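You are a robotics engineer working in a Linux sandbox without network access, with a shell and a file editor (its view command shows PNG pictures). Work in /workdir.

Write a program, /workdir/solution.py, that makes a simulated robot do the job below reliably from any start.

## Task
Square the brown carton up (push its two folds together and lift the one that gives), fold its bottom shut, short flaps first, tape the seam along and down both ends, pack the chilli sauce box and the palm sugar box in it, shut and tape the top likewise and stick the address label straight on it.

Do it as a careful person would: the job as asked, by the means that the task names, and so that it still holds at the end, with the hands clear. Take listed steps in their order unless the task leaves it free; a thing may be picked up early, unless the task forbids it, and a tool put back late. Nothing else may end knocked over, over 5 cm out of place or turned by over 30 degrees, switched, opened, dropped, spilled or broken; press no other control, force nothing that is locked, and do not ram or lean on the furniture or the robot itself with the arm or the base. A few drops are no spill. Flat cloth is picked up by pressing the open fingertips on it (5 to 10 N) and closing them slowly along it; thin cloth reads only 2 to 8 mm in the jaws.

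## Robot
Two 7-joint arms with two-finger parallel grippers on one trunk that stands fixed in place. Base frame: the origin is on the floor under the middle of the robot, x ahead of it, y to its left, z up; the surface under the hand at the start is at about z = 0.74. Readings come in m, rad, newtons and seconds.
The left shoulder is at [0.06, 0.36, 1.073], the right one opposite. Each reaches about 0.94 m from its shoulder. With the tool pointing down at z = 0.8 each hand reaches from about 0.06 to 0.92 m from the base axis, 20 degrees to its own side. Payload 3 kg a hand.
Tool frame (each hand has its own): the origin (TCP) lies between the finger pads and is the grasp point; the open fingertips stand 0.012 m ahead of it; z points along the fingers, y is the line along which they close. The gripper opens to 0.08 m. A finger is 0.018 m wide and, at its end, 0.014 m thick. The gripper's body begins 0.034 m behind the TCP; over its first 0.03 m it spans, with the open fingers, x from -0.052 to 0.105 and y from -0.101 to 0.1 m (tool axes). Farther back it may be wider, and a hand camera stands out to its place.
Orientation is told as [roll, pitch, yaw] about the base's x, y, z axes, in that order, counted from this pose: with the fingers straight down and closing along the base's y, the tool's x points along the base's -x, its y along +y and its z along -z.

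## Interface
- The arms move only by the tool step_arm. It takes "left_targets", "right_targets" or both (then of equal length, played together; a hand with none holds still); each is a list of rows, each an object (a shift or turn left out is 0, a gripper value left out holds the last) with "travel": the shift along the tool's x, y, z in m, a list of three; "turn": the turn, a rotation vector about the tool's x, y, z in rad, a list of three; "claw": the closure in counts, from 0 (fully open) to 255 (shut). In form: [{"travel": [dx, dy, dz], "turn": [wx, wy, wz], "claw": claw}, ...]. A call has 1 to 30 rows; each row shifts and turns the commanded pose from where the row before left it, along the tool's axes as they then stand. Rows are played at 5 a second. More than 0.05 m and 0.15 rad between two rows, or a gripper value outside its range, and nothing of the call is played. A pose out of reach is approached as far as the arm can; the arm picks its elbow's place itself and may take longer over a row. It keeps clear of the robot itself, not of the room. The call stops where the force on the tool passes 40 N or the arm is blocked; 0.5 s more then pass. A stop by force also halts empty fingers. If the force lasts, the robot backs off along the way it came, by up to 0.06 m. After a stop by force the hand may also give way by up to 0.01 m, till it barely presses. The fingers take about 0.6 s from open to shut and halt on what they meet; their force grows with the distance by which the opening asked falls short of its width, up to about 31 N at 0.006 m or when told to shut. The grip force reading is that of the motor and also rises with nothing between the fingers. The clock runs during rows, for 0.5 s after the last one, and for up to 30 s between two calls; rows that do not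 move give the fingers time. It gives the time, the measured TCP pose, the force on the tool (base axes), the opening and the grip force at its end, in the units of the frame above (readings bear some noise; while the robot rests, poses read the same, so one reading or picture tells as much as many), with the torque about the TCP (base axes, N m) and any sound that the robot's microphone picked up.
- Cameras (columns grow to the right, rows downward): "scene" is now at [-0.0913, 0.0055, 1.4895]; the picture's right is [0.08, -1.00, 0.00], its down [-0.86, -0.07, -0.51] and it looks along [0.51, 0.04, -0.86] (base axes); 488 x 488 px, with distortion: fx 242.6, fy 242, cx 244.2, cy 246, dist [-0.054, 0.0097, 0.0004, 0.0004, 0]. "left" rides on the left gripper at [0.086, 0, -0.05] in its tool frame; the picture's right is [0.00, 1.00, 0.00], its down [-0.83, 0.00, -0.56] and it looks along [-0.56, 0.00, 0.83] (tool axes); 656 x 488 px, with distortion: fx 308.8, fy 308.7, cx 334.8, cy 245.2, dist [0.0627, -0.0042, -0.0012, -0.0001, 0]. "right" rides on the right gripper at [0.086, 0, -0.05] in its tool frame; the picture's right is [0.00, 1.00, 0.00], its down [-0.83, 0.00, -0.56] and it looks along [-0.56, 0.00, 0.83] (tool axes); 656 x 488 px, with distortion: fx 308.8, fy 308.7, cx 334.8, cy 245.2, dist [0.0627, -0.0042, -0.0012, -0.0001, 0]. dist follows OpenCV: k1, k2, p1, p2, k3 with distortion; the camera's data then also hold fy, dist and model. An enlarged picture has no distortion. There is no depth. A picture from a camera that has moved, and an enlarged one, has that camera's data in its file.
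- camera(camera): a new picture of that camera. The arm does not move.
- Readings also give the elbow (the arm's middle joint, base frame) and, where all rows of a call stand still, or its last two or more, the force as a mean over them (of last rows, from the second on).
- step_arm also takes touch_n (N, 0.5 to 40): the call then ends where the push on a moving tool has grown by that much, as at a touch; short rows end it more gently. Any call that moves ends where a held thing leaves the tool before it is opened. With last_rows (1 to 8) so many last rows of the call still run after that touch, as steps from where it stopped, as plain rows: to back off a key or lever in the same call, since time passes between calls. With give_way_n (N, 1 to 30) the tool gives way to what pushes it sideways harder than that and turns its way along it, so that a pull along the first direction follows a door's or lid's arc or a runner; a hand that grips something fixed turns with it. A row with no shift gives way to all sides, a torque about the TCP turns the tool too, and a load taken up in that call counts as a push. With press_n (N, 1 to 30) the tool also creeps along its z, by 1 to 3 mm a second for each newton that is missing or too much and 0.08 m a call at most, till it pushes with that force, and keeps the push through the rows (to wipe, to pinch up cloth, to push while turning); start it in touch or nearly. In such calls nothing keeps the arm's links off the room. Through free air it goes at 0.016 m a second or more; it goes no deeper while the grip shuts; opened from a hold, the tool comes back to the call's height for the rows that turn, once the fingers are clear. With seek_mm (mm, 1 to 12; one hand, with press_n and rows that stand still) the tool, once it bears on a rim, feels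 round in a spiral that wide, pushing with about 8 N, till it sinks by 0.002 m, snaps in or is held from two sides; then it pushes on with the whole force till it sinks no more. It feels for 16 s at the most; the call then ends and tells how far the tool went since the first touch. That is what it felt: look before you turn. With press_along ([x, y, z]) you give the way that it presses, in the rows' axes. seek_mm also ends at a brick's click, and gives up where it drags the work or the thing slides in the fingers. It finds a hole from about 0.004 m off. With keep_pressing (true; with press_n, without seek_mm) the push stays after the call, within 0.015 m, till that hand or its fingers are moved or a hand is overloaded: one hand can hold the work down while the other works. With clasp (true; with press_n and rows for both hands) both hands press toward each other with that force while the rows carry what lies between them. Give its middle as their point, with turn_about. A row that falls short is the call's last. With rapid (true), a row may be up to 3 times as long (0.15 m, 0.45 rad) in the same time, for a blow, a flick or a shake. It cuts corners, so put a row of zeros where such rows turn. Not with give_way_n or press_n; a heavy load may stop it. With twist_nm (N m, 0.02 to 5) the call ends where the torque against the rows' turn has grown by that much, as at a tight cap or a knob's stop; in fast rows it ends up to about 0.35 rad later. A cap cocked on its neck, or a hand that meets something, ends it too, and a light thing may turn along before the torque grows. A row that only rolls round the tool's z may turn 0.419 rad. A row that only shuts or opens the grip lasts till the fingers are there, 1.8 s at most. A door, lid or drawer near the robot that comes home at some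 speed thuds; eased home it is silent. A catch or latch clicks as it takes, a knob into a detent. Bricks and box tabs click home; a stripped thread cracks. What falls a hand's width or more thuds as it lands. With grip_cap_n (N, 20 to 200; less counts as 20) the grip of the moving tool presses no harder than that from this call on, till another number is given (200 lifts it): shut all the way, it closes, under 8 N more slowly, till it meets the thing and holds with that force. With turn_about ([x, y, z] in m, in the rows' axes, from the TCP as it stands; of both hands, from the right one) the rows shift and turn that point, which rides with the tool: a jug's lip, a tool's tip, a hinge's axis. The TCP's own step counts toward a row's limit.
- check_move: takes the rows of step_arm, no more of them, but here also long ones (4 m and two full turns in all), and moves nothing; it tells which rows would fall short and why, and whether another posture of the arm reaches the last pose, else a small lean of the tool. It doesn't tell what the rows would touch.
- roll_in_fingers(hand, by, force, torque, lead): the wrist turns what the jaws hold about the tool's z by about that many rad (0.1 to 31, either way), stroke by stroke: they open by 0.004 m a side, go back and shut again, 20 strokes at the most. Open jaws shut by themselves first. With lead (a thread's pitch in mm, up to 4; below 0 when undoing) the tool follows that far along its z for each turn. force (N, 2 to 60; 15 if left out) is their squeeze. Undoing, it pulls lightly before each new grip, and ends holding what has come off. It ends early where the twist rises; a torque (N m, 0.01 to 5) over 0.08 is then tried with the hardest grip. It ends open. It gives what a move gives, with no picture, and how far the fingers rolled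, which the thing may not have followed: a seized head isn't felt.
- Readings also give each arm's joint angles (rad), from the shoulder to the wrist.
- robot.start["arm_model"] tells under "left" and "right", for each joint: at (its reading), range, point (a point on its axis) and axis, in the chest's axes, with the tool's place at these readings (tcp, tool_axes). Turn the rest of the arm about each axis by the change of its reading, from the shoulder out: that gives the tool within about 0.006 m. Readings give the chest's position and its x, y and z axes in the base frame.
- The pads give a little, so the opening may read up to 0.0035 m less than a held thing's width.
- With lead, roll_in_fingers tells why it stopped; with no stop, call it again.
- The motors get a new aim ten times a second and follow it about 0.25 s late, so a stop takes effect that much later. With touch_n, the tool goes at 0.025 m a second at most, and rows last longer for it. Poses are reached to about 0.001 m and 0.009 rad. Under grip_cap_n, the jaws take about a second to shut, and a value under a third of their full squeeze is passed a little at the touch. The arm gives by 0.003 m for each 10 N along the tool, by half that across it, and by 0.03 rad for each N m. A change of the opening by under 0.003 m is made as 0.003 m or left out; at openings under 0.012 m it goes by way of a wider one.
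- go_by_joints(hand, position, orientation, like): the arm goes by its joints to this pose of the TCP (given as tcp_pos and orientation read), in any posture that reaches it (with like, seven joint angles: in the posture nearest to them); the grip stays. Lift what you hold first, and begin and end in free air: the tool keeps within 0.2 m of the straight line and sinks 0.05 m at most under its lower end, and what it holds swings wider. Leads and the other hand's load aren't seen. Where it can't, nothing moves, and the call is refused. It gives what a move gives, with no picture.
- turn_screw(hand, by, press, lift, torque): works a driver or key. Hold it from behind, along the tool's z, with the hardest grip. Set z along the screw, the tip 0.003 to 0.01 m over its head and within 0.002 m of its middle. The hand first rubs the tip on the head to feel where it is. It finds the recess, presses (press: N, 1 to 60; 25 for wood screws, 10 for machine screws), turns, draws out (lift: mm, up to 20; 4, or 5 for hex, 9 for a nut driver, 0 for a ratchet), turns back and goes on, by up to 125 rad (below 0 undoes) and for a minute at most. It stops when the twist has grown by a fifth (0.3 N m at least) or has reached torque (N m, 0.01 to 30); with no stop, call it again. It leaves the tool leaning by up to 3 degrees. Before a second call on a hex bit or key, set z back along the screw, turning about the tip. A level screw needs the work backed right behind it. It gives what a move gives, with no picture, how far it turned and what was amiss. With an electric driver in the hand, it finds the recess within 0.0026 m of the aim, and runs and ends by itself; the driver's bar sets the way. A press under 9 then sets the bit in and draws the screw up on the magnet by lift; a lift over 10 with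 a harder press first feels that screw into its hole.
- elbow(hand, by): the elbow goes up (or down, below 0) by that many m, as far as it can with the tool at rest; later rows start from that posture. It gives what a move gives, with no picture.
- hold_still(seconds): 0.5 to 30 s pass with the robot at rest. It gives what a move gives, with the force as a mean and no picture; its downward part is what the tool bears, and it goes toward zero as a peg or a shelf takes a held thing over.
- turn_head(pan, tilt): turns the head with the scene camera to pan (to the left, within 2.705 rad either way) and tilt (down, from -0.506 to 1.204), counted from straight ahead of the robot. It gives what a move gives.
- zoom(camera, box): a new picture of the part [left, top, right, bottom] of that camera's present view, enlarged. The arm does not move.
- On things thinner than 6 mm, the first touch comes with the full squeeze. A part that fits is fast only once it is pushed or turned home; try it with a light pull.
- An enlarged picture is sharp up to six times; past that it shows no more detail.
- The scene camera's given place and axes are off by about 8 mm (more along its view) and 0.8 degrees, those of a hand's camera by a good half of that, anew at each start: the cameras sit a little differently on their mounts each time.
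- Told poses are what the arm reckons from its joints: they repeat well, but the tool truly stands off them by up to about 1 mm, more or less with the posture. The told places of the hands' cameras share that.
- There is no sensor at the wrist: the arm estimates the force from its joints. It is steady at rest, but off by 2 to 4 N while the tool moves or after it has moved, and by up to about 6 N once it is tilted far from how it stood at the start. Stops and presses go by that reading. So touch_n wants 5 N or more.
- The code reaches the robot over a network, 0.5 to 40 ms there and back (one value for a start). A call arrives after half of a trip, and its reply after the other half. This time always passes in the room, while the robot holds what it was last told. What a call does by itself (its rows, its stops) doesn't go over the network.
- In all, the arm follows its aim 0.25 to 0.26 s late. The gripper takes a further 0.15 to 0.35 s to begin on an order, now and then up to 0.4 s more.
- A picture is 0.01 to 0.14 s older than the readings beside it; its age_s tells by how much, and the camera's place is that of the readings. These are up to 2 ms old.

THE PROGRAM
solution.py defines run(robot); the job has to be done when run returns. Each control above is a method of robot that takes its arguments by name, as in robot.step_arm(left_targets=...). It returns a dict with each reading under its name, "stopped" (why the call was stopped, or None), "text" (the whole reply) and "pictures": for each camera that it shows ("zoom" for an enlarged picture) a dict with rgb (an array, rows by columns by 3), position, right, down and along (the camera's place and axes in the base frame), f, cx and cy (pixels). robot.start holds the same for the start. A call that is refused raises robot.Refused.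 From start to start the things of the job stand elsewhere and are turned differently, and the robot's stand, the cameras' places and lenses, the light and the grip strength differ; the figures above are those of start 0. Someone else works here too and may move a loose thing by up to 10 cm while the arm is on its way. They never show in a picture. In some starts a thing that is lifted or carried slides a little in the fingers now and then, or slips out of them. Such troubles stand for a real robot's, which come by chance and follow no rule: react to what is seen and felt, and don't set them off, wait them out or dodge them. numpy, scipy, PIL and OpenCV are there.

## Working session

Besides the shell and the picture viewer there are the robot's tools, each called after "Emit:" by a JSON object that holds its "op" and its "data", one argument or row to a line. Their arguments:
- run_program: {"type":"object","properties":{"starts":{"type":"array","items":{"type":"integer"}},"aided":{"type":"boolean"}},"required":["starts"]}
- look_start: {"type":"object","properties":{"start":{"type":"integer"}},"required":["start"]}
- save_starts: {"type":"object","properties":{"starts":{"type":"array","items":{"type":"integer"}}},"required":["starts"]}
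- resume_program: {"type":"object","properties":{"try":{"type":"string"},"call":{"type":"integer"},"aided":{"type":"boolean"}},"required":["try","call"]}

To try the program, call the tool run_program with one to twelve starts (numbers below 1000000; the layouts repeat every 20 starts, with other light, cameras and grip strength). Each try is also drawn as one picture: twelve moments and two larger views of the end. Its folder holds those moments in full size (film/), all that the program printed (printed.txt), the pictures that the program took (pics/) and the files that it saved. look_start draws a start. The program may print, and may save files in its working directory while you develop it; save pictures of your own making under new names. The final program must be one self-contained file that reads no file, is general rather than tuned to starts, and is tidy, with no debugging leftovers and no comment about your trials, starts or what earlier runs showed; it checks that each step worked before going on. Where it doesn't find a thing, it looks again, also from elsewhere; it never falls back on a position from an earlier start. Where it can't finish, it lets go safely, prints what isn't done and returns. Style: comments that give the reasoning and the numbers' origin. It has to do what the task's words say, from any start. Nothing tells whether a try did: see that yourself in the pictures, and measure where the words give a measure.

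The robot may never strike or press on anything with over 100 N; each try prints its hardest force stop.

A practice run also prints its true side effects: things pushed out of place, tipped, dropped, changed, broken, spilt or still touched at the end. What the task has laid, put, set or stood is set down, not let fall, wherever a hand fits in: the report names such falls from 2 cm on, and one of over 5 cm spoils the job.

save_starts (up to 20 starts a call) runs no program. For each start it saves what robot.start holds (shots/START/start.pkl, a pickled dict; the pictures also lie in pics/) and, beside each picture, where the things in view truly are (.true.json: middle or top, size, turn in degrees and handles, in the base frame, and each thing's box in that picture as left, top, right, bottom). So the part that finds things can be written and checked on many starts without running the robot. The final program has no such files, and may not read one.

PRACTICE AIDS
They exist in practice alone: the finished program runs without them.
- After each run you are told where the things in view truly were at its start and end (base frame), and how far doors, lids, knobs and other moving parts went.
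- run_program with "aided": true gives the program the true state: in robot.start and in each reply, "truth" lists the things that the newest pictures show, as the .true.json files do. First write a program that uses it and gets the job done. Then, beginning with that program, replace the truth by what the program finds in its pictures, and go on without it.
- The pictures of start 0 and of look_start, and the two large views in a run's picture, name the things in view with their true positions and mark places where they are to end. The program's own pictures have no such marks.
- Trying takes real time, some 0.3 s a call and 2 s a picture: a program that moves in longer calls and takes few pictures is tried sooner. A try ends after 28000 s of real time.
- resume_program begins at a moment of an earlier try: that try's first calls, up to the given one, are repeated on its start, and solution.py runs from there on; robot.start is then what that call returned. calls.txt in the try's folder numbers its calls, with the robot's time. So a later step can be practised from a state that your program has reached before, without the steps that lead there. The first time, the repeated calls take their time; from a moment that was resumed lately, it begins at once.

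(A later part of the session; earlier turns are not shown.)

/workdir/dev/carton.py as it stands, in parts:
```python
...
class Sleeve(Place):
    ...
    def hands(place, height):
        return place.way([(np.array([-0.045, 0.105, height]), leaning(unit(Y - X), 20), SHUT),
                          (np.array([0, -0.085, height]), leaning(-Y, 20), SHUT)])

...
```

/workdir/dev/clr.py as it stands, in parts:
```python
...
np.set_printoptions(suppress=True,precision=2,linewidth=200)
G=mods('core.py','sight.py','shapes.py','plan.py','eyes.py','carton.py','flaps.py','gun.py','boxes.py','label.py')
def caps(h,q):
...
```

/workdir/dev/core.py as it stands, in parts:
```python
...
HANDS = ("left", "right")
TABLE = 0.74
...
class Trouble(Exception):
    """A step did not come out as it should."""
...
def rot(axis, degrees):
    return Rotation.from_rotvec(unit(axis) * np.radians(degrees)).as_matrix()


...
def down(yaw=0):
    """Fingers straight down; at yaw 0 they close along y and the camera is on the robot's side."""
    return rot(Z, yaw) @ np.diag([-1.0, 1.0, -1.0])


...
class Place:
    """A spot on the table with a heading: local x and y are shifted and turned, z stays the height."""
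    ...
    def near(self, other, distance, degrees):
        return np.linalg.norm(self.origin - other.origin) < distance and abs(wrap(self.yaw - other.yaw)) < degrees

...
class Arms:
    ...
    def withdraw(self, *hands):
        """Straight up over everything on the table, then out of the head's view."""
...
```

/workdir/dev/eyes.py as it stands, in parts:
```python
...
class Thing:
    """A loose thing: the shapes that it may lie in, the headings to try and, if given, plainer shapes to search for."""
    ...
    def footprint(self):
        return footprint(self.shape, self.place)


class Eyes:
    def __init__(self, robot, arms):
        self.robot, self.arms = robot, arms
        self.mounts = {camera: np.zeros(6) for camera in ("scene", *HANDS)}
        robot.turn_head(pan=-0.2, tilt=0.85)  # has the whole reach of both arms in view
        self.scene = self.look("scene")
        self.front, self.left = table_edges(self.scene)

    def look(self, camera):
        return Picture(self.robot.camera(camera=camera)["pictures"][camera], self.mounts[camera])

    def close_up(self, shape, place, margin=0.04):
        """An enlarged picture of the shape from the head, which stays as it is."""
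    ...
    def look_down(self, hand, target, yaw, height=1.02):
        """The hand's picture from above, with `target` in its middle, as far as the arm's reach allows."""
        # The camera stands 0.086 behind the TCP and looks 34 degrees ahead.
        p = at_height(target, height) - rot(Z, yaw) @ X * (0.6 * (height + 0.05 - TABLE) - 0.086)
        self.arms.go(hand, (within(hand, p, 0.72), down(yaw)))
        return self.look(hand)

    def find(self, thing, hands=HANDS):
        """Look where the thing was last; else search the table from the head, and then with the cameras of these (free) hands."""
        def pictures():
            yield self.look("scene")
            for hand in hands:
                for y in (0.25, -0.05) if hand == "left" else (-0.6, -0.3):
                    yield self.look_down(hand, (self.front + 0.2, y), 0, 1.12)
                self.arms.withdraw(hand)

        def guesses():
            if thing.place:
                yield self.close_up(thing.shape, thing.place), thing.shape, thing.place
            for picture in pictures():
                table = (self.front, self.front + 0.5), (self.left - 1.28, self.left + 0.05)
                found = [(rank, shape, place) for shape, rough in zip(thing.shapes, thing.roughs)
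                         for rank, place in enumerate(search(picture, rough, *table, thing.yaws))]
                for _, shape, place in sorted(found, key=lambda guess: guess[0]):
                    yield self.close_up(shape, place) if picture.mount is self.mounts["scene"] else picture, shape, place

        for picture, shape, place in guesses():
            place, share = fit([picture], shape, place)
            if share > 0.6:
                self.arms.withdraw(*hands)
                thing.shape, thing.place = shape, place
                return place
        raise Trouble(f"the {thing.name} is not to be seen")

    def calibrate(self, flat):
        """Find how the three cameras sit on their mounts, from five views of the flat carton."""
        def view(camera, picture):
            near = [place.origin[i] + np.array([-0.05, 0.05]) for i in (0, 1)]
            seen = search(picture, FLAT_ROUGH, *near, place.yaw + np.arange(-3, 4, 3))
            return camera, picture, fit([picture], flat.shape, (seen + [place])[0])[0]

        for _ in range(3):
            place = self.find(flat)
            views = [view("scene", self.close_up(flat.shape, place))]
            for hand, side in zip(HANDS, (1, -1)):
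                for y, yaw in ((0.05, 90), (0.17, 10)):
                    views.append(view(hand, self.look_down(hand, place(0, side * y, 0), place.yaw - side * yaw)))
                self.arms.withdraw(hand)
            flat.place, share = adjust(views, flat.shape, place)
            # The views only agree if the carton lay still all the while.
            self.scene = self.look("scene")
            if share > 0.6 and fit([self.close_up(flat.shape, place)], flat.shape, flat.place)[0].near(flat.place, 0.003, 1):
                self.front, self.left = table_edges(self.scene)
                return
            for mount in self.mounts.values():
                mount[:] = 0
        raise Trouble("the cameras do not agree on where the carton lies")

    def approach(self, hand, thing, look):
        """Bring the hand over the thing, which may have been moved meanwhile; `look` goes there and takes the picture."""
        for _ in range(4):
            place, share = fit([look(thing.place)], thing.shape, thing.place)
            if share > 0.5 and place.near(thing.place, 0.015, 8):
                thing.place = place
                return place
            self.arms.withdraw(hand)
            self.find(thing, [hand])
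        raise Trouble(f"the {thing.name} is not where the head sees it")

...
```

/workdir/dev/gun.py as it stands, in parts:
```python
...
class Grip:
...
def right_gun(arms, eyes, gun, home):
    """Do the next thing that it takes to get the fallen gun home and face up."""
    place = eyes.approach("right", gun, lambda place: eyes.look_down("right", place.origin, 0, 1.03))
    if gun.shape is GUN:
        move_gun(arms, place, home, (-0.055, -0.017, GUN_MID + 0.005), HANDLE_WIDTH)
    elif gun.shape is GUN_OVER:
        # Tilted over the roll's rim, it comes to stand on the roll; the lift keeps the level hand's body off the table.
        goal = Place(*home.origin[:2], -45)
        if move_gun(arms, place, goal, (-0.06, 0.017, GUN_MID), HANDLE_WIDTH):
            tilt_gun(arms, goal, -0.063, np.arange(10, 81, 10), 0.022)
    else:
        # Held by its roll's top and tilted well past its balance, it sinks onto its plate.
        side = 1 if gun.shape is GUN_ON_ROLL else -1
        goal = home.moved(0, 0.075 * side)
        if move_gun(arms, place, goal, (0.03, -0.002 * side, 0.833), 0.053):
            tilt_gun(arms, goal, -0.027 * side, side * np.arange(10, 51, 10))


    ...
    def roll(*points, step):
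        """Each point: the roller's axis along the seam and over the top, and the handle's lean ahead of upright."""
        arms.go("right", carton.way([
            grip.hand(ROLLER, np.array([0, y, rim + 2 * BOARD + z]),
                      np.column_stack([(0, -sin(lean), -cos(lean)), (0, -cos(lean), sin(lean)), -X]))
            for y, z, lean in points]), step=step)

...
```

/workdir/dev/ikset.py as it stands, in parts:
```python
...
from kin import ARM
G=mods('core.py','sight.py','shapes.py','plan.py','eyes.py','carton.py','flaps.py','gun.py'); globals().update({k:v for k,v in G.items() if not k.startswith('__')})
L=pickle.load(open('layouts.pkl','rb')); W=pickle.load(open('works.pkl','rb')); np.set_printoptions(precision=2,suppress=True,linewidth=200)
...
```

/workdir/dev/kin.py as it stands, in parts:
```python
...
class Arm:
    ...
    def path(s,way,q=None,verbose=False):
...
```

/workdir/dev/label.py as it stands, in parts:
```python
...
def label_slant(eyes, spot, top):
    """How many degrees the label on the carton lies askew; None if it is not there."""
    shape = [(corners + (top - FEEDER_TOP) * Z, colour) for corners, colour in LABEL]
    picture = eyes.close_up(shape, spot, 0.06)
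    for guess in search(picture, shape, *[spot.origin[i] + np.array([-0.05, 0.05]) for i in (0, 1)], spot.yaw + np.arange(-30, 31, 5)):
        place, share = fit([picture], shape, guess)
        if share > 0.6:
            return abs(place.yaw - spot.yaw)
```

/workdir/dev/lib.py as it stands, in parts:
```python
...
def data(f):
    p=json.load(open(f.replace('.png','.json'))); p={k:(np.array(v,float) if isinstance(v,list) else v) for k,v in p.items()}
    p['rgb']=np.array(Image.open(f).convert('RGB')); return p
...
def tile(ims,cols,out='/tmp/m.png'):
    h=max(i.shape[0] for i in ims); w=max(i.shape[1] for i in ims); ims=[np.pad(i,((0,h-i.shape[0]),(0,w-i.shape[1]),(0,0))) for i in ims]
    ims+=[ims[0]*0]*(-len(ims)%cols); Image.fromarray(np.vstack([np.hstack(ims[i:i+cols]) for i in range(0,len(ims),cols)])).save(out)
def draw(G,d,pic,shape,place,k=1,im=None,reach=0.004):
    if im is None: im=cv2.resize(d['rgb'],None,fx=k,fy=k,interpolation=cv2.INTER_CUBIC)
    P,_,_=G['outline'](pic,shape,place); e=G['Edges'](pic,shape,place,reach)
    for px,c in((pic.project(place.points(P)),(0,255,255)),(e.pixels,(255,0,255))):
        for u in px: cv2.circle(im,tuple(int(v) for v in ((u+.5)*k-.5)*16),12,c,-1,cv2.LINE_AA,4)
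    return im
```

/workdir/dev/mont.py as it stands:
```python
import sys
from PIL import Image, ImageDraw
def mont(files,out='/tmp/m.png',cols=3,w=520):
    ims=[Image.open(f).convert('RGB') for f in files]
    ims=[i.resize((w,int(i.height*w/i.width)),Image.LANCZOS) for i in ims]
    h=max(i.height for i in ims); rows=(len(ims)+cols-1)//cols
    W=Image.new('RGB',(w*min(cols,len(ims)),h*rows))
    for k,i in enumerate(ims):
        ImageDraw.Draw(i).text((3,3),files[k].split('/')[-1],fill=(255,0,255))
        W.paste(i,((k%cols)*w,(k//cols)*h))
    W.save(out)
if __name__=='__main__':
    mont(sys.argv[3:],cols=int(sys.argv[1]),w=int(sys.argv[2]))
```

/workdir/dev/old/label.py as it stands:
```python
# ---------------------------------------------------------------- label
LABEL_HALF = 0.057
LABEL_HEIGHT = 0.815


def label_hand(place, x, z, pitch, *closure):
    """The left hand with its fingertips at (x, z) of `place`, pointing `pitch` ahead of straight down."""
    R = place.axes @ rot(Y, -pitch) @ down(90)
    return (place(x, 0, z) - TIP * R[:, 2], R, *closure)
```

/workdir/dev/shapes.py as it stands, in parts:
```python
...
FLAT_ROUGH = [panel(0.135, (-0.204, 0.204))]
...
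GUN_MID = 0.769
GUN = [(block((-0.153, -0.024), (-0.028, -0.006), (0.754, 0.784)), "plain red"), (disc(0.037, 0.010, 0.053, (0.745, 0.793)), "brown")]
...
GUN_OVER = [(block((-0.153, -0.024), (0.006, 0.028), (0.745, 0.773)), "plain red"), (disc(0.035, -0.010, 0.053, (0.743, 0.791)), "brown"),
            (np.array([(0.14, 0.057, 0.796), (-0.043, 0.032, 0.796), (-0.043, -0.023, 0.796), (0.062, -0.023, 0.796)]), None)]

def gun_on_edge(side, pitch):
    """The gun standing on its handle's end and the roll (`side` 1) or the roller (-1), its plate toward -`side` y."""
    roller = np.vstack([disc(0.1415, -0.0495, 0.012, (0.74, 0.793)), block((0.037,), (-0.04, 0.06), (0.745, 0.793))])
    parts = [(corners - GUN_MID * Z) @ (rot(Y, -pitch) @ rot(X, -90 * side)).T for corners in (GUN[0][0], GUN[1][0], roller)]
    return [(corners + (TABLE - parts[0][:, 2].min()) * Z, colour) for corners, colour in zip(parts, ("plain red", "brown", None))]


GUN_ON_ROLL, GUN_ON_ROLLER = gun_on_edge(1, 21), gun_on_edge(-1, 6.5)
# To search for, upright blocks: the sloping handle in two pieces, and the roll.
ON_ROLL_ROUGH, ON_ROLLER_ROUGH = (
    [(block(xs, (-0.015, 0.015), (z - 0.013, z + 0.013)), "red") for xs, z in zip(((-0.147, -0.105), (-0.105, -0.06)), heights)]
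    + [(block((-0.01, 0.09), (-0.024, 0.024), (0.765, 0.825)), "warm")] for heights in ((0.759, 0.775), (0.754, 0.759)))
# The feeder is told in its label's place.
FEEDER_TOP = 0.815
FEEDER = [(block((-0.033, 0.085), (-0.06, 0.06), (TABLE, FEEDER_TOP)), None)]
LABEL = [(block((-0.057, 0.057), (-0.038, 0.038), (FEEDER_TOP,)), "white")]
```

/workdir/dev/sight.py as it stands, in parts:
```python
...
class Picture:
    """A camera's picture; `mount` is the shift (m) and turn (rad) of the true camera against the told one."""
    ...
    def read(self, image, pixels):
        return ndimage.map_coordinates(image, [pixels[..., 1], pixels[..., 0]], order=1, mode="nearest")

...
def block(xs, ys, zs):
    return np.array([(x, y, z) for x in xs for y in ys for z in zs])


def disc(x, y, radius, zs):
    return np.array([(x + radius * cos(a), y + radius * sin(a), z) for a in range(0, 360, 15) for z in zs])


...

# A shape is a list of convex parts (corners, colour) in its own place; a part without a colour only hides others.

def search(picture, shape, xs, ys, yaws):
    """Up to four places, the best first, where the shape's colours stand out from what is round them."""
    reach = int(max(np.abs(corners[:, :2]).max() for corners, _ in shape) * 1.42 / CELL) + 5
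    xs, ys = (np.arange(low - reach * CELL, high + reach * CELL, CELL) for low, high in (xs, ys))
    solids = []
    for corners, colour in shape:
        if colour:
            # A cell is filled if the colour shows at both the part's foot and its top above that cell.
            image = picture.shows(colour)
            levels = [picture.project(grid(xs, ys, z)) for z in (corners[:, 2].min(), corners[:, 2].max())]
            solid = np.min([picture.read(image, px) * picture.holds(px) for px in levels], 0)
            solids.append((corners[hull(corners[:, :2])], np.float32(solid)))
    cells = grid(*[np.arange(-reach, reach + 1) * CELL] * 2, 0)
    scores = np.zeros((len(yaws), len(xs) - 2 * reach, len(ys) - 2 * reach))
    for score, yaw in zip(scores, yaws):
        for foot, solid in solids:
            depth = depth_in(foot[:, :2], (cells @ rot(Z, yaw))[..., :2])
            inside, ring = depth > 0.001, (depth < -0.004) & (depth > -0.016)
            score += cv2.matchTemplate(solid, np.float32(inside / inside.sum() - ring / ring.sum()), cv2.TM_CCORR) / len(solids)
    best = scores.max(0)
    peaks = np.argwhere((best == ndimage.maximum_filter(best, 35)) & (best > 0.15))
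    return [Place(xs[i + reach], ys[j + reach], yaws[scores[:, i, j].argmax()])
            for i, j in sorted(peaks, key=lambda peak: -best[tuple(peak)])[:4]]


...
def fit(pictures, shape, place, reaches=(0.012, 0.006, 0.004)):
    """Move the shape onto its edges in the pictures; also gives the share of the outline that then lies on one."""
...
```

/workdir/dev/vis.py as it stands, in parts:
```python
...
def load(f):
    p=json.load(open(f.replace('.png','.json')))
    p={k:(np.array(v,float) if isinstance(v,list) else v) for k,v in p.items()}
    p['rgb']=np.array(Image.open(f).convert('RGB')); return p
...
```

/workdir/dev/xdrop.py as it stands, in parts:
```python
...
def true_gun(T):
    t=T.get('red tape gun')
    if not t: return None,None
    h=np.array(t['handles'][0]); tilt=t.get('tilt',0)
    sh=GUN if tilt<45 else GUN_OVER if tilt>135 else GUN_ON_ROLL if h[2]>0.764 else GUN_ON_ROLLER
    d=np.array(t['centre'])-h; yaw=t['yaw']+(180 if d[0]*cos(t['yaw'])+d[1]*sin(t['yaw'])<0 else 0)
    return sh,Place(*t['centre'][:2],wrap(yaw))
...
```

Emit:
{"op": "run_program", "data": {
  "starts": [0,10,6,19],
  "aided": true
}}

```text
start 0: the program ran to its end; ended at 586 s after 430 calls; force stops 0; side effects: none; picture: runs/094_start0/film.png
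truly, at the start (base frame, m): brown carton middle [0.43, -0.037, 0.742], turned -68.0 degrees; chilli sauce box middle [0.462, 0.191, 0.775], turned 8.0 degrees; brown carton inside top [0.388, -0.054, 0.828], turned -68.0 degrees; palm sugar box middle [0.472, 0.337, 0.765], turned -175.0 degrees; address label middle [0.646, 0.199, 0.815], turned -116.0 degrees; leaflet middle [0.78, -0.174, 0.873], turned -93.0 degrees; brown carton back top flap middle [0.581, -0.16, 0.752], turned to 0.0 degrees (shut 90.0, open 0.0); brown carton back wall middle [0.494, -0.195, 0.752], turned to 178.0 degrees (shut 90.0, open 0.0); label feeder middle [0.67, 0.188, 0.777], turned -116.0 degrees; brown carton back bottom flap middle [0.407, -0.23, 0.752], turned to 0.0 degrees (shut 90.0, open 0.0); brown carton front top flap middle [0.517, -0.002, 0.742], turned to 0.0 degrees (shut 90.0, open 0.0); brown carton left top flap middle [0.5, 0.029, 0.749], turned to 0.0 degrees (shut 90.0, open 0.0); red tape gun middle [0.589, -0.509, 0.769], turned 16.0 degrees; brown carton left wall middle [0.417, -0.005, 0.749], turned to 2.0 degrees (shut 90.0, open 0.0); brown carton front bottom flap middle [0.343, -0.073, 0.742], turned to 0.0 degrees (shut 90.0, open 0.0); jar lid middle [0.565, 0.67, 0.755], turned -90.0 degrees
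truly, at the end (base frame, m): brown carton middle [0.494, -0.027, 0.742], turned -90.0 degrees; chilli sauce box middle [0.639, 0.372, 0.775], turned -30.0 degrees; brown carton inside top [0.449, -0.027, 0.828], turned -90.0 degrees; palm sugar box middle [0.472, 0.337, 0.765], turned -175.0 degrees; address label middle [0.646, 0.199, 0.815], turned -116.0 degrees; label feeder middle [0.67, 0.188, 0.777], turned -116.0 degrees
truly, parts that move: brown carton back top flap turns from 90 (shut) to 0 (open) degrees: 0 at the start, 0 to 0 on the way, -0 at the end; brown carton back wall turns from 90 (shut) to 0 (open) degrees: 178 at the start, 178 to 178 on the way, 178 at the end; brown carton back bottom flap turns from 90 (shut) to 0 (open) degrees: 0 at the start, 0 to 0.1 on the way, 0.1 at the end; brown carton front top flap turns from 90 (shut) to 0 (open) degrees: 0 at the start, 0 to 0 on the way, 0 at the end; brown carton left top flap turns from 90 (shut) to 0 (open) degrees: 0 at the start, 0 to 0 on the way, 0 at the end; brown carton left wall turns from 90 (shut) to 0 (open) degrees: 2 at the start, 2 to 2 on the way, 2 at the end; brown carton front bottom flap turns from 90 (shut) to 0 (open) degrees: 0 at the start, 0 to 0.1 on the way, 0.1 at the end; brown carton left bottom flap turns from 90 (shut) to 0 (open) degrees: 0 at the start, 0 to 0.2 on the way, 0.2 at the end
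SPY 103 tidy_gun withdraw:235 ['heard: thud']
9 OVER(0.66,-0.56,110) (0.47,-0.51,69) (0.59,-0.51,16)
10 ?(0.8110, -0.4984, 143.8 deg) (0.59,-0.51,15)
12 ON_ROLL(0.68,-0.53,106) (0.59,-0.53,0) (0.59,-0.51,16)
8 OVER(0.64,-0.60,90) ON_ROLL(0.51,-0.53,-49) (0.59,-0.52,-2) (0.59,-0.51,16)
SPY 269  tidy_gun:1424 ['heard: thud']
13 ?(0.8036, -0.6391, 85.7 deg) (0.59,-0.51,17)
7 ON_ROLL(0.68,-0.65,125) (0.59,-0.52,-3) (0.59,-0.51,16)
11 ?(0.8150, -0.5487, 83.0 deg) (0.59,-0.51,16)
6 (0.64,-0.66,77) (0.59,-0.51,16)
10
TROUBLE call 427 the tape gun is not to be seen [('extra', 1609), ('tidy_gun', 1426), ('find', 1596), ('w', 1541), ('find', 625)]

start 10: the program ran to its end; ended at 425 s after 386 calls; force stops 0; side effects: none; picture: runs/094_start10/film.png
truly, at the start (base frame, m): brown carton middle [0.605, -0.245, 0.742], turned -90.0 degrees; chilli sauce box middle [0.55, -0.04, 0.775], turned 2.0 degrees; brown carton inside top [0.56, -0.245, 0.828], turned -90.0 degrees; palm sugar box middle [0.616, 0.131, 0.765], turned -1.0 degrees; address label middle [0.725, 0.005, 0.815], turned -90.0 degrees; brown carton back bottom flap middle [0.511, -0.415, 0.752], turned to 0.0 degrees (shut 90.0, open 0.0); brown carton back wall middle [0.605, -0.415, 0.752], turned to 178.0 degrees (shut 90.0, open 0.0); brown carton front bottom flap middle [0.511, -0.245, 0.742], turned to 0.0 degrees (shut 90.0, open 0.0); label feeder middle [0.751, 0.005, 0.777], turned -90.0 degrees; brown carton left bottom flap middle [0.515, -0.21, 0.749], turned to 0.0 degrees (shut 90.0, open 0.0); brown carton left wall middle [0.605, -0.21, 0.749], turned to 2.0 degrees (shut 90.0, open 0.0); brown carton back top flap middle [0.699, -0.415, 0.752], turned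 to 0.0 degrees (shut 90.0, open 0.0); brown carton front top flap middle [0.699, -0.245, 0.742], turned to 0.0 degrees (shut 90.0, open 0.0); brown carton left top flap middle [0.695, -0.21, 0.749], turned to 0.0 degrees (shut 90.0, open 0.0)
truly, at the end (base frame, m): brown carton middle [0.555, -0.165, 0.742], turned -70.0 degrees; chilli sauce box middle [0.76, 0.175, 0.775], turned -90.0 degrees; brown carton inside top [0.513, -0.18, 0.828], turned -70.0 degrees; palm sugar box middle [0.653, 0.156, 0.765], turned -60.0 degrees; address label middle [0.725, 0.005, 0.815], turned -90.0 degrees; red tape gun middle [0.571, -0.711, 0.802], turned -42.0 degrees; brown carton back bottom flap middle [0.524, -0.357, 0.752], turned to 0.0 degrees (shut 90.0, open 0.0); jar lid middle [0.665, 0.47, 0.755], turned -90.0 degrees
truly, parts that move: brown carton back bottom flap turns from 90 (shut) to 0 (open) degrees: 0 at the start, 0 to 0 on the way, 0 at the end; brown carton back wall turns from 90 (shut) to 0 (open) degrees: 178 at the start, 178 to 178 on the way, 178 at the end; brown carton front bottom flap turns from 90 (shut) to 0 (open) degrees: 0 at the start, 0 to 0.1 on the way, 0.1 at the end; brown carton left bottom flap turns from 90 (shut) to 0 (open) degrees: 0 at the start, 0 to 0.2 on the way, 0.2 at the end; brown carton left wall turns from 90 (shut) to 0 (open) degrees: 2 at the start, 2 to 2 on the way, 2 at the end; brown carton back top flap turns from 90 (shut) to 0 (open) degrees: 0 at the start, 0 to 0 on the way, 0 at the end; brown carton front top flap turns from 90 (shut) to 0 (open) degrees: 0 at the start, 0 to 0 on the way, 0 at the end; brown carton left top flap turns from 90 (shut) to 0 (open) degrees: 0 at the start, 0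 to 0 on the way, 0 at the end
9 OVER(0.61,-0.72,98) ON_ROLL(0.54,-0.69,-36) ?(0.6328, -0.7110, -11.2 deg) (0.63,-0.67,9)
10 ?(0.7808, -0.5793, 172.4 deg) (0.63,-0.67,9)
12 ON_ROLL(0.64,-0.66,101) ?(0.6356, -0.6783, -8.2 deg) (0.63,-0.67,9)
8 ?OVER(0.5743, -0.8443, 121.1 deg) ON_ROLL(0.57,-0.71,-42) ON_ROLL(0.57,-0.71,-42)WRONG GUN_ON_ROLL (0.6279, -0.7632, -41.2 deg) ON_ROLL(0.57,-0.71,-42) ON_ROLL(0.57,-0.71,-42)WRONG GUN_ON_ROLLER (0.5842, -0.7172, -45.0 deg) ON_ROLL(0.57,-0.71,-42)WRONG GUN_ON_ROLLER (0.5846, -0.7172, -44.9 deg)
TROUBLE call 383 the tape gun is not where the head sees it [('extra', 1609), ('tidy_gun', 1429), ('right_gun', 1111), ('w', 1541), ('approach', 660)]

start 6: the program ran to its end; ended at 618 s after 451 calls; force stops 0; side effects: none; picture: runs/094_start6/film.png
truly, at the start (base frame, m): brown carton middle [0.711, -0.214, 0.742], turned -113.0 degrees; chilli sauce box middle [0.718, -0.005, 0.775], turned -163.0 degrees; brown carton inside top [0.67, -0.197, 0.828], turned -113.0 degrees; palm sugar box middle [0.581, 0.215, 0.765], turned 112.0 degrees; address label middle [0.756, 0.176, 0.815], turned -122.0 degrees; brown carton back bottom flap middle [0.558, -0.333, 0.752], turned to 0.0 degrees (shut 90.0, open 0.0); brown carton right bottom flap middle [0.547, -0.367, 0.745], turned to -0.0 degrees (shut 90.0, open 0.0); brown carton front bottom flap middle [0.625, -0.177, 0.742], turned to 0.0 degrees (shut 90.0, open 0.0); brown carton left bottom flap middle [0.642, -0.146, 0.749], turned to 0.0 degrees (shut 90.0, open 0.0); brown carton back wall middle [0.644, -0.37, 0.752], turned to 178.0 degrees (shut 90.0, open 0.0); brown carton left wall middle [0.725, -0.182, 0.749], turned to 2.0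 degrees (shut 90.0, open 0.0); brown carton back top flap middle [0.73, -0.407, 0.752], turned to 0.0 degrees (shut 90.0, open 0.0); label feeder middle [0.778, 0.162, 0.777], turned -122.0 degrees; brown carton front top flap middle [0.797, -0.251, 0.742], turned to 0.0 degrees (shut 90.0, open 0.0); brown carton left top flap middle [0.808, -0.218, 0.749], turned to 0.0 degrees (shut 90.0, open 0.0)
truly, at the end (base frame, m): brown carton middle [0.611, -0.081, 0.742], turned -73.0 degrees; chilli sauce box middle [0.809, 0.317, 0.775], turned -180.0 degrees; brown carton inside top [0.568, -0.095, 0.828], turned -73.0 degrees; palm sugar box middle [0.614, 0.288, 0.765], turned 150.0 degrees; address label middle [0.756, 0.176, 0.815], turned -122.0 degrees; red tape gun middle [0.638, -0.649, 0.769], turned 87.0 degrees
truly, parts that move: brown carton back bottom flap turns from 90 (shut) to 0 (open) degrees: 0 at the start, 0 to 0.1 on the way, 0.1 at the end; brown carton right bottom flap turns from 90 (shut) to 0 (open) degrees: -0 at the start, -0 to -0 on the way, 0 at the end; brown carton front bottom flap turns from 90 (shut) to 0 (open) degrees: 0 at the start, 0 to 0.1 on the way, 0.1 at the end; brown carton left bottom flap turns from 90 (shut) to 0 (open) degrees: 0 at the start, 0 to 0.2 on the way, 0.2 at the end; brown carton back wall turns from 90 (shut) to 0 (open) degrees: 178 at the start, 178 to 178 on the way, 178 at the end; brown carton left wall turns from 90 (shut) to 0 (open) degrees: 2 at the start, 2 to 2 on the way, 2 at the end; brown carton back top flap turns from 90 (shut) to 0 (open) degrees: 0 at the start, 0 to 0 on the way, 0 at the end; brown carton front top flap turns from 90 (shut) to 0 (open) degrees: 0 at the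 start, 0 to 0.1 on the way, 0.1 at the end
9 OVER(0.65,-0.64,107) ON_ROLL(0.62,-0.63,-29) ?ON_ROLL(0.7418, -0.5051, 11.7 deg) ?(0.7547, -0.6202, -14.3 deg) ?(0.7578, -0.5814, 8.7 deg)
10 ?(0.8125, -0.5465, 110.4 deg) ?(0.7592, -0.5806, 8.9 deg)
12 ?(0.7958, -0.5108, 122.6 deg) ?(0.7573, -0.5809, 9.4 deg)
8 OVER(0.58,-0.67,94) ON_ROLL(0.67,-0.61,-50) ?(0.7555, -0.6226, -9.9 deg) ?(0.7581, -0.5777, 9.5 deg)
13 ?(0.7937, -0.6606, 85.6 deg) ?(0.7560, -0.5790, 8.9 deg)
7 ON_ROLL(0.60,-0.69,98) ?(0.7580, -0.6253, -13.5 deg) ?(0.7550, -0.5816, 9.1 deg)
11 ON_ROLL(0.69,-0.55,99) ?(0.7553, -0.6190, -16.1 deg) ?(0.7562, -0.5800, 9.2 deg)
6 (0.64,-0.65,87)WRONG GUN_ON_ROLL (0.6137, -0.6319, 112.2 deg) (0.64,-0.65,87)WRONG GUN_ON_ROLL (0.6133, -0.6319, 112.4 deg) (0.64,-0.65,87)WRONG GUN_ON_ROLL (0.6135, -0.6313, 112.2 deg) (0.64,-0.65,87)WRONG GUN_ON_ROLL (0.6133, -0.6318, 112.4 deg) (0.64,-0.65,87)WRONG GUN_ON_ROLL (0.6136, -0.6311, 112.1 deg)
TROUBLE call 448 the tape gun is not where the head sees it [('extra', 1609), ('tidy_gun', 1429), ('right_gun', 1111), ('w', 1541), ('approach', 660)]

start 19: the program ran to its end; ended at 663 s after 469 calls; force stops 0; side effects: none; picture: runs/094_start19/film.png
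truly, at the start (base frame, m): brown carton middle [0.515, -0.264, 0.742], turned -78.0 degrees; chilli sauce box middle [0.398, -0.048, 0.775], turned -36.0 degrees; brown carton inside top [0.471, -0.273, 0.828], turned -78.0 degrees; palm sugar box middle [0.468, 0.145, 0.765], turned -18.0 degrees; address label middle [0.556, 0.016, 0.815], turned -86.0 degrees; brown carton back bottom flap middle [0.457, -0.449, 0.752], turned to 0.0 degrees (shut 90.0, open 0.0); brown carton back wall middle [0.549, -0.43, 0.752], turned to 178.0 degrees (shut 90.0, open 0.0); label feeder middle [0.582, 0.018, 0.777], turned -86.0 degrees; red tape gun middle [0.522, -0.624, 0.769], turned 13.0 degrees; brown carton back top flap middle [0.641, -0.411, 0.752], turned to 0.0 degrees (shut 90.0, open 0.0); brown carton front bottom flap middle [0.423, -0.283, 0.742], turned to 0.0 degrees (shut 90.0, open 0.0); brown carton left bottom flap middle [0.42, -0.248, 0.749], turned to 0.0 degrees (shut 90.0, open 0.0); brown carton left wall middle [0.508, -0.229, 0.749], turned to 2.0 degrees (shut 90.0, open 0.0); brown carton front top flap middle [0.607, -0.245, 0.742], turned to 0.0 degrees (shut 90.0, open 0.0); brown carton left top flap middle [0.596, -0.211, 0.749], turned to 0.0 degrees (shut 90.0, open 0.0); leaflet middle [0.83, -0.256, 0.873], turned -77.0 degrees
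truly, at the end (base frame, m): brown carton middle [0.579, -0.171, 0.742], turned -81.0 degrees; chilli sauce box middle [0.612, 0.171, 0.775], turned -30.0 degrees; brown carton inside top [0.534, -0.178, 0.828], turned -81.0 degrees; palm sugar box middle [0.468, 0.145, 0.765], turned -18.0 degrees; address label middle [0.556, 0.016, 0.815], turned -86.0 degrees; jar lid middle [0.565, 0.47, 0.755], turned -90.0 degrees; red tape gun middle [0.524, -0.627, 0.769], turned 11.0 degrees; brown carton back bottom flap middle [0.512, -0.354, 0.751], turned to 0.4 degrees (shut 90.0, open 0.0); jar lid middle [0.565, 0.56, 0.755], turned -90.0 degrees
truly, parts that move: brown carton back bottom flap turns from 90 (shut) to 0 (open) degrees: 0 at the start, 0 to 0.7 on the way, 0.4 at the end; brown carton back wall turns from 90 (shut) to 0 (open) degrees: 178 at the start, 178 to 178 on the way, 178 at the end; brown carton back top flap turns from 90 (shut) to 0 (open) degrees: 0 at the start, -0.6 to 0.1 on the way, -0.6 at the end; brown carton front bottom flap turns from 90 (shut) to 0 (open) degrees: 0 at the start, 0 to 0.1 on the way, 0 at the end; brown carton left bottom flap turns from 90 (shut) to 0 (open) degrees: 0 at the start, 0 to 0.3 on the way, 0.3 at the end; brown carton left wall turns from 90 (shut) to 0 (open) degrees: 2 at the start, 2 to 2 on the way, 2 at the end; brown carton front top flap turns from 90 (shut) to 0 (open) degrees: 0 at the start, 0 to 0 on the way, 0 at the end; brown carton left top flap turns from 90 (shut) to 0 (open) degrees: 0 at the start, 0 to 0 on the way, 0 at the end
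SPY 96 tidy_gun withdraw:235 ['heard: thud']
9 OVER(0.61,-0.71,98) (0.47,-0.65,50) (0.52,-0.62,12)
10 ?(0.7893, -0.6030, 127.2 deg) (0.53,-0.62,12)
12 ?(0.7528, -0.6898, 83.6 deg) (0.52,-0.63,13)
8 ?ON_ROLL(0.6769, -0.7748, 111.4 deg) (0.52,-0.64,-6) (0.52,-0.62,12)
13 ?ON_ROLL(0.6289, -0.7804, 96.7 deg) (0.52,-0.63,-9) (0.52,-0.63,12)
7 ?ON_ROLL(0.5521, -0.8360, 81.6 deg) (0.52,-0.64,-5) (0.53,-0.62,12)
11 ON_ROLL(0.66,-0.69,94) (0.52,-0.64,-7) (0.52,-0.63,12)
6 ?(0.6021, -0.7695, 81.6 deg) (0.52,-0.62,12)
10 ?ON_ROLL(0.7382, -0.7212, 138.6 deg) (0.52,-0.64,-6) (0.52,-0.63,12)
5 (0.57,-0.74,77) (0.52,-0.63,11)
done t=661 calls 469 real 647
```

```bash
cd /workdir; rm -f /tmp/m.png; P=runs/094_start0/pics; ls $P | grep png | tail -26 | tr '\n' ' '; python3 dev/mont.py 3 480 $(ls $P/*_scene.png | tail -1) $(ls $P/*_right.png | tail -2) $(ls $P/*_zoom.png | tail -17 | head -2) $(ls $P/*_zoom.png | tail -1)
```

```text
425_zoom.png 426_scene.png 427_zoom.png 430_right.png 438_scene.png 439_zoom.png 440_scene.png 441_zoom.png 442_zoom.png 443_zoom.png 444_zoom.png 445_zoom.png 446_zoom.png 447_zoom.png 448_zoom.png 449_zoom.png 450_zoom.png 451_zoom.png 452_zoom.png 453_zoom.png 454_zoom.png 455_zoom.png 456_zoom.png 458_right.png 460_right.png 462_zoom.png 
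```

View /tmp/m.png

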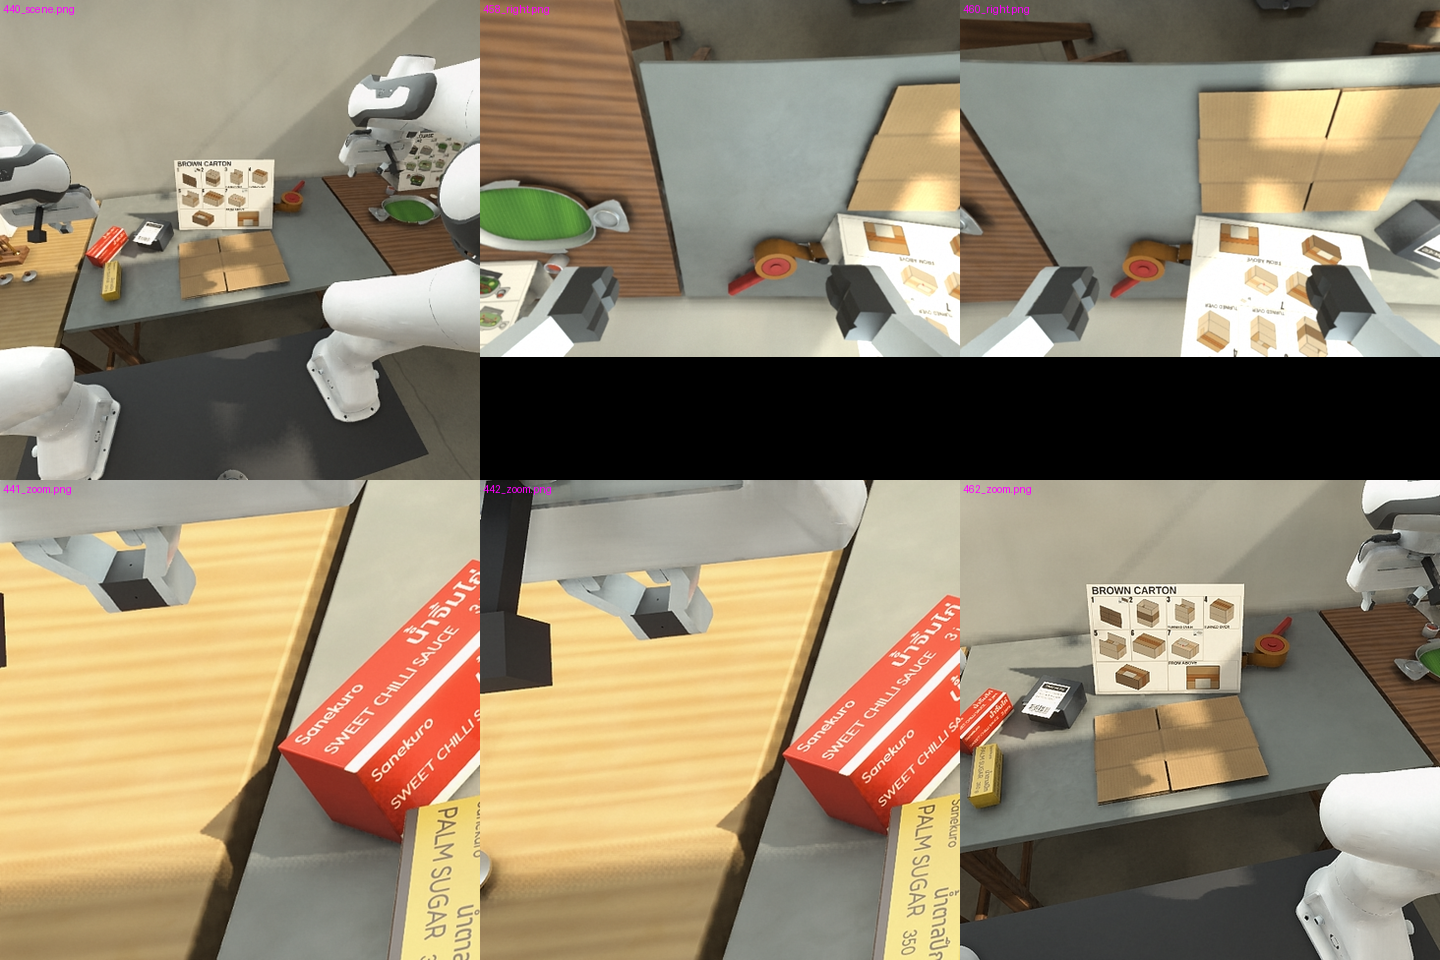

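```bash
cd /workdir/dev; python3 - <<'E'
s=open('eyes.py').read()
a=s.index('    def find(self'); b=s.index('    def calibrate')
s=s[:a]+'''    def find(self, thing, hands=HANDS):
        """Look where the thing was last; else search the table from the head, and then with the cameras of these (free) hands."""
        def pictures():
            yield self.look("scene")
            for hand in hands:
                for y in (0.25, -0.05) if hand == "left" else (-0.6, -0.3):
                    yield self.look_down(hand, (self.front + 0.2, y), 0, 1.12)
                self.arms.withdraw(hand)

        def guesses():
            if thing.place:
                yield self.close_up(thing.shape, thing.place), thing.shape, thing.place
            for picture in pictures():
                table = (self.front, self.front + 0.57), (self.left - 1.28, self.left + 0.05)
                found = [(rank, shape, place) for shape, rough in zip(thing.shapes, thing.roughs)
                         for rank, place in enumerate(search(picture, rough, *table, thing.yaws))]
                for _, shape, place in sorted(found, key=lambda guess: guess[0]):
                    yield self.close_up(shape, place) if picture.mount is self.mounts["scene"] else picture, shape, place

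        for guess in guesses():
            shape, place, share = thing.best_fit(*guess)
            if share > 0.6:
                self.arms.withdraw(*hands)
                thing.shape, thing.place = shape, place
                return place
        raise Trouble(f"the {thing.name} is not to be seen")

'''+s[b:]
s=s.replace('''        return footprint(self.shape, self.place)
''','''        return footprint(self.shape, self.place)

    def best_fit(self, picture, shape, place):
        """Shape, place and share of the outline found, starting from this guess.

        From some sides one shape half fits another, so a middling fit is compared with those of the others.
        """
        fits = [(shape, *fit([picture], shape, place))]
        if len(self.shapes) > 1 and 0.3 < fits[0][2] < 0.8:
            fits += [(other, *fit([picture], other, guess)) for other, rough in zip(self.shapes, self.roughs)
                     for guess in search(picture, rough, *around(place, 0.08), self.yaws)]
        return max(fits, key=lambda result: result[2])
''')
s=s.replace('''            near = [place.origin[i] + np.array([-0.05, 0.05]) for i in (0, 1)]
            seen = search(picture, FLAT_ROUGH, *near, place.yaw + np.arange(-3, 4, 3))''','''            seen = search(picture, FLAT_ROUGH, *around(place, 0.05), place.yaw + np.arange(-3, 4, 3))''')
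s=s.replace('''            place, share = fit([look(thing.place)], thing.shape, thing.place)
            if share > 0.5 and place.near(thing.place, 0.015, 8):
                thing.place = place
                return place
            self.arms.withdraw(hand)
            self.find(thing, [hand])
''','''            expected = thing.place
            shape, place, share = thing.best_fit(look(expected), thing.shape, expected)
            if share > 0.5:
                thing.shape, thing.place = shape, place
                if place.near(expected, 0.015, 8):
                    return place
            else:
                self.arms.withdraw(hand)
                self.find(thing, [hand])
''')
open('eyes.py','w').write(s)
s=open('sight.py').read()
s=s.replace('''def search(picture''','''def around(place, reach):
    return [(middle - reach, middle + reach) for middle in place.origin[:2]]


def search(picture''',1)
# keep the remark on shapes next to the search
s=s.replace('''# A shape is a list of convex parts (corners, colour) in its own place; a part without a colour only hides others.

def around(place, reach):
    return [(middle - reach, middle + reach) for middle in place.origin[:2]]


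''','''def around(place, reach):
    return [(middle - reach, middle + reach) for middle in place.origin[:2]]


# A shape is a list of convex parts (corners, colour) in its own place; a part without a colour only hides others.

''')
open('sight.py','w').write(s)
s=open('label.py').read()
s=s.replace("*[spot.origin[i] + np.array([-0.05, 0.05]) for i in (0, 1)]","*around(spot, 0.05)")
open('label.py','w').write(s)
E
cat > /tmp/t.py <<'E'
import sys; sys.path.insert(0,'/workdir/dev')
from ikset import *
import time
NM={id(G[n]):n for n in('GUN','GUN_OVER','GUN_ON_ROLL','GUN_ON_ROLLER')}
gun=Thing("tape gun", [GUN, GUN_OVER, GUN_ON_ROLL, GUN_ON_ROLLER], range(-180, 180, 6),[GUN, GUN_OVER, ON_ROLL_ROUGH, ON_ROLLER_ROUGH])
ims=[]
for d,sh,g in(('094_start6',GUN_ON_ROLL,Place(.6137,-.632,112)),('094_start10',GUN_ON_ROLLER,Place(.5846,-.717,-45))):
    d='/workdir/runs/'+d; S=pickle.load(open(d+'/state1.pkl','rb')) if glob.glob(d+'/state1.pkl') else None
    M=S['mounts'] if S else {k:np.zeros(6) for k in('scene','right')}
    for f,cam in((sorted(glob.glob(d+'/pics/*_zoom.png'))[-2],'scene'),(sorted(glob.glob(d+'/pics/*_right.png'))[-1],'right')):
        D=data(f); P=Picture(D,M[cam]); t=time.time(); print(f[-22:],'start',fit([P],sh,g)[1],[(NM[id(s)][4:],p,round(float(q),2)) for s,r in zip(gun.shapes,gun.roughs) for c in search(P,r,*around(g,.08),gun.yaws) for p,q in[fit([P],s,c)]],time.time()-t)
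        s,p,q=gun.best_fit(P,sh,g); ims.append(draw(G,D,P,s,p))
tile(ims,2)
E
rm -f /tmp/m.png; python3 /tmp/t.py
```

```text
art6/pics/481_zoom.png start 0.6071428571428571 [('', (0.6380, -0.6494, 87.8 deg), 0.83), ('OVER', (0.6824, -0.6607, 87.1 deg), 0.43), ('ON_ROLL', (0.6133, -0.6318, 112.2 deg), 0.61), ('ON_ROLLER', (0.6578, -0.6643, 92.9 deg), 0.46)] 1.3472213745117188
rt6/pics/477_right.png start 0.48936170212765956 [('', (0.6388, -0.6494, 87.7 deg), 0.72), ('OVER', (0.6816, -0.6547, 86.5 deg), 0.5), ('ON_ROLL', (0.6203, -0.6577, 107.4 deg), 0.51), ('ON_ROLLER', (0.6543, -0.6644, 93.6 deg), 0.43)] 1.44740891456604
rt10/pics/409_zoom.png start 0.0 [] 1.171264886856079
t10/pics/411_right.png start 0.4620253164556962 [('', (0.6095, -0.7356, -53.0 deg), 0.21), ('OVER', (0.6052, -0.7386, -41.8 deg), 0.28), ('ON_ROLL', (0.5879, -0.7134, -41.7 deg), 0.58), ('ON_ROLLER', (0.5845, -0.7178, -47.5 deg), 0.46)] 1.350672960281372
```

View /tmp/m.png

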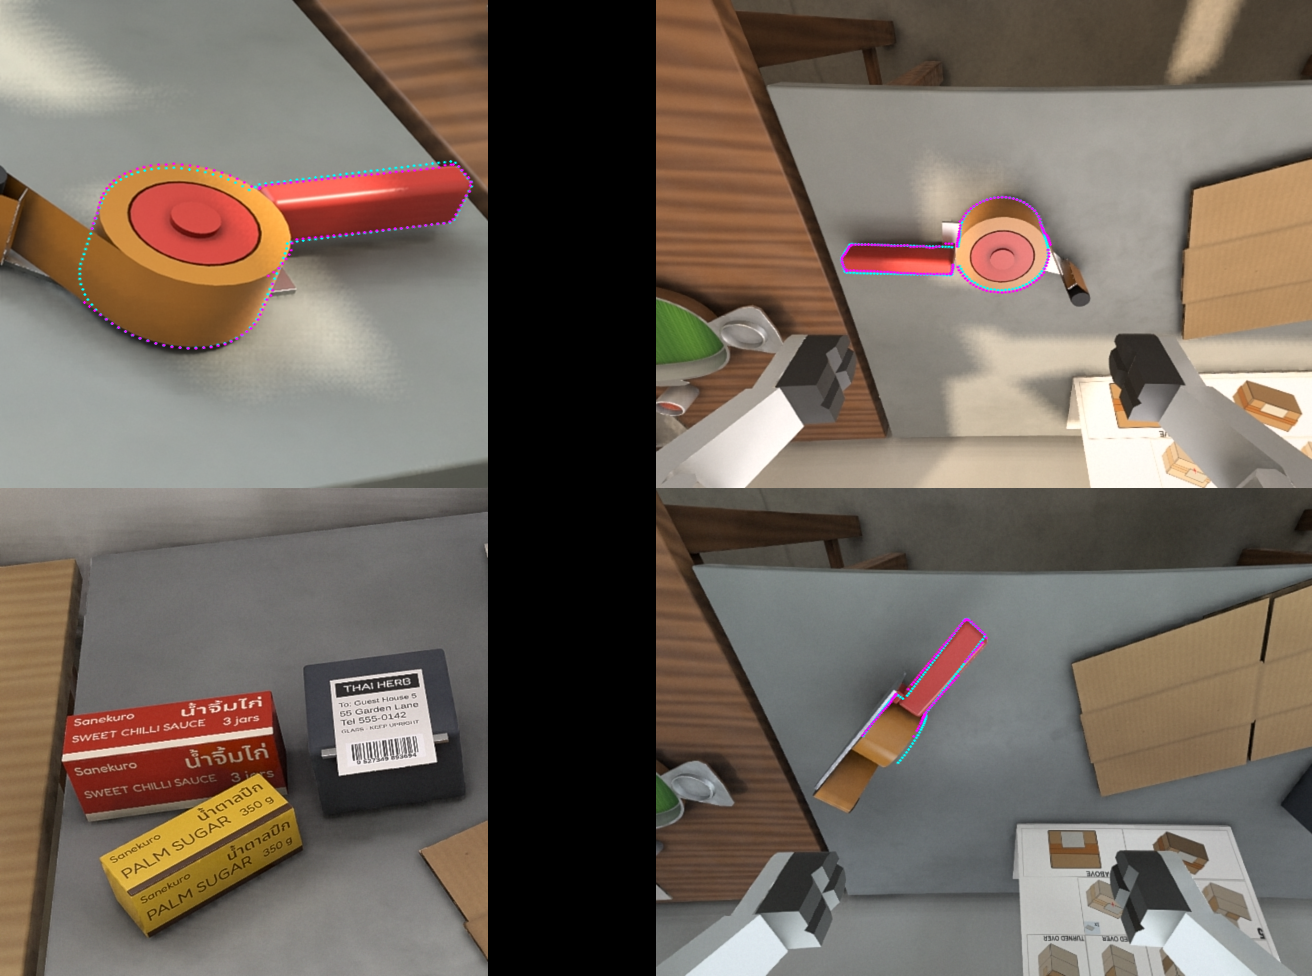

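```bash
cd /workdir/dev; python3 - <<'E'
s=open('shapes.py').read()
a=s.index('def gun_on_edge'); b=s.index('# The feeder is told')
s=s[:a]+'''def gun_on_edge(side, pitch):
    """The gun standing on its roll (`side` 1) or its roller (-1), its plate toward -`side` y, its handle `pitch` degrees down."""
    roller = np.vstack([disc(0.1415, -0.0495, 0.012, (0.74, 0.793)), block((0.037,), (-0.04, 0.06), (0.745, 0.793))])
    parts = [(corners - GUN_MID * Z) @ (rot(Y, -pitch) @ rot(X, -90 * side)).T for corners in (GUN[0][0], GUN[1][0], roller)]
    lift = TABLE - np.vstack(parts)[:, 2].min()
    return [(corners + lift * Z, colour) for corners, colour in zip(parts, ("plain red", "brown", None))]


def gun_on_edge_rough(heights):
    """To search for, upright blocks: the sloping handle in two pieces at these heights, and the roll."""
    return [(block(xs, (-0.015, 0.015), (z - 0.013, z + 0.013)), "red") for xs, z in zip(((-0.147, -0.105), (-0.105, -0.06)), heights)
            ] + [(block((-0.01, 0.09), (-0.024, 0.024), (0.765, 0.825)), "warm")]


GUN_ON_ROLLER = gun_on_edge(-1, 6.5)
GUN_SHAPES = [GUN, GUN_OVER, gun_on_edge(1, 21), gun_on_edge(1, 0), GUN_ON_ROLLER]
GUN_ROUGHS = [GUN, GUN_OVER, *map(gun_on_edge_rough, ((0.759, 0.775), (0.82, 0.82), (0.754, 0.759)))]
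'''+s[b:]
open('shapes.py','w').write(s)
s=open('job.py').read()
s=s.replace('''Thing("tape gun", [GUN, GUN_OVER, GUN_ON_ROLL, GUN_ON_ROLLER], range(-180, 180, 6),
                         [GUN, GUN_OVER, ON_ROLL_ROUGH, ON_ROLLER_ROUGH])''','''Thing("tape gun", GUN_SHAPES, range(-180, 180, 6), GUN_ROUGHS)''')
open('job.py','w').write(s)
s=open('gun.py').read()
s=s.replace("side = 1 if gun.shape is GUN_ON_ROLL else -1","side = -1 if gun.shape is GUN_ON_ROLLER else 1")
open('gun.py','w').write(s)
s=open('xdrop.py').read()
s=s.replace("LAST=0\n","LAST=0\nGUN_ON_ROLL,GUN_LEVEL=GUN_SHAPES[2:4]\n").replace("else GUN_ON_ROLL if h[2]>0.764","else GUN_LEVEL if t['centre'][2]>0.797 else GUN_ON_ROLL if h[2]>0.764").replace("'GUN_ON_ROLLER')}","'GUN_ON_ROLLER','GUN_LEVEL')}")
open('xdrop.py','w').write(s)
E
python3 - <<'E'
import sys; sys.path.insert(0,'/workdir/dev')
import os; os.chdir('/workdir/dev')
from ikset import *
for s in GUN_SHAPES[2:]: print([np.round(c[:,2].min(),4) for c,_ in s])
gun=Thing("tape gun", GUN_SHAPES, range(-180, 180, 6),GUN_ROUGHS)
d='/workdir/runs/094_start10'; 
for f in sorted(glob.glob(d+'/pics/*_right.png'))[-1:]+sorted(glob.glob(d+'/pics/*_scene.png'))[-1:]:
    P=Picture(data(f),np.zeros(6)); print([(i,p,round(float(q),2)) for i,(s,r) in enumerate(zip(gun.shapes,gun.roughs)) for c in search(P,r,*around(Place(.58,-.71),.08),gun.yaws) for p,q in[fit([P],s,c)]])
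E
./all.sh wrap.py
```

```text
[np.float64(0.74), np.float64(0.7404), np.float64(0.7465)]
[np.float64(0.809), np.float64(0.74), np.float64(0.743)]
[np.float64(0.74), np.float64(0.7466), np.float64(0.7401)]
[(0, (0.6076, -0.7444, -55.2 deg), 0.22), (1, (0.6169, -0.7412, -32.2 deg), 0.19), (2, (0.5856, -0.7189, -41.9 deg), 0.61), (3, (0.5738, -0.7160, -41.4 deg), 0.81), (4, (0.5826, -0.7224, -45.2 deg), 0.63)]
[(0, (0.6000, -0.7744, -42.6 deg), 0.22), (0, (0.5270, -0.6949, 97.8 deg), 0.14), (1, (0.5915, -0.7960, -44.2 deg), 0.35), (1, (0.4860, -0.6577, 129.3 deg), 0.22), (2, (0.5990, -0.7865, -40.4 deg), 0.42), (3, (0.5497, -0.7333, -42.4 deg), 0.55), (4, (0.6040, -0.7847, -39.3 deg), 0.37)]
1600 /workdir/solution.py
```

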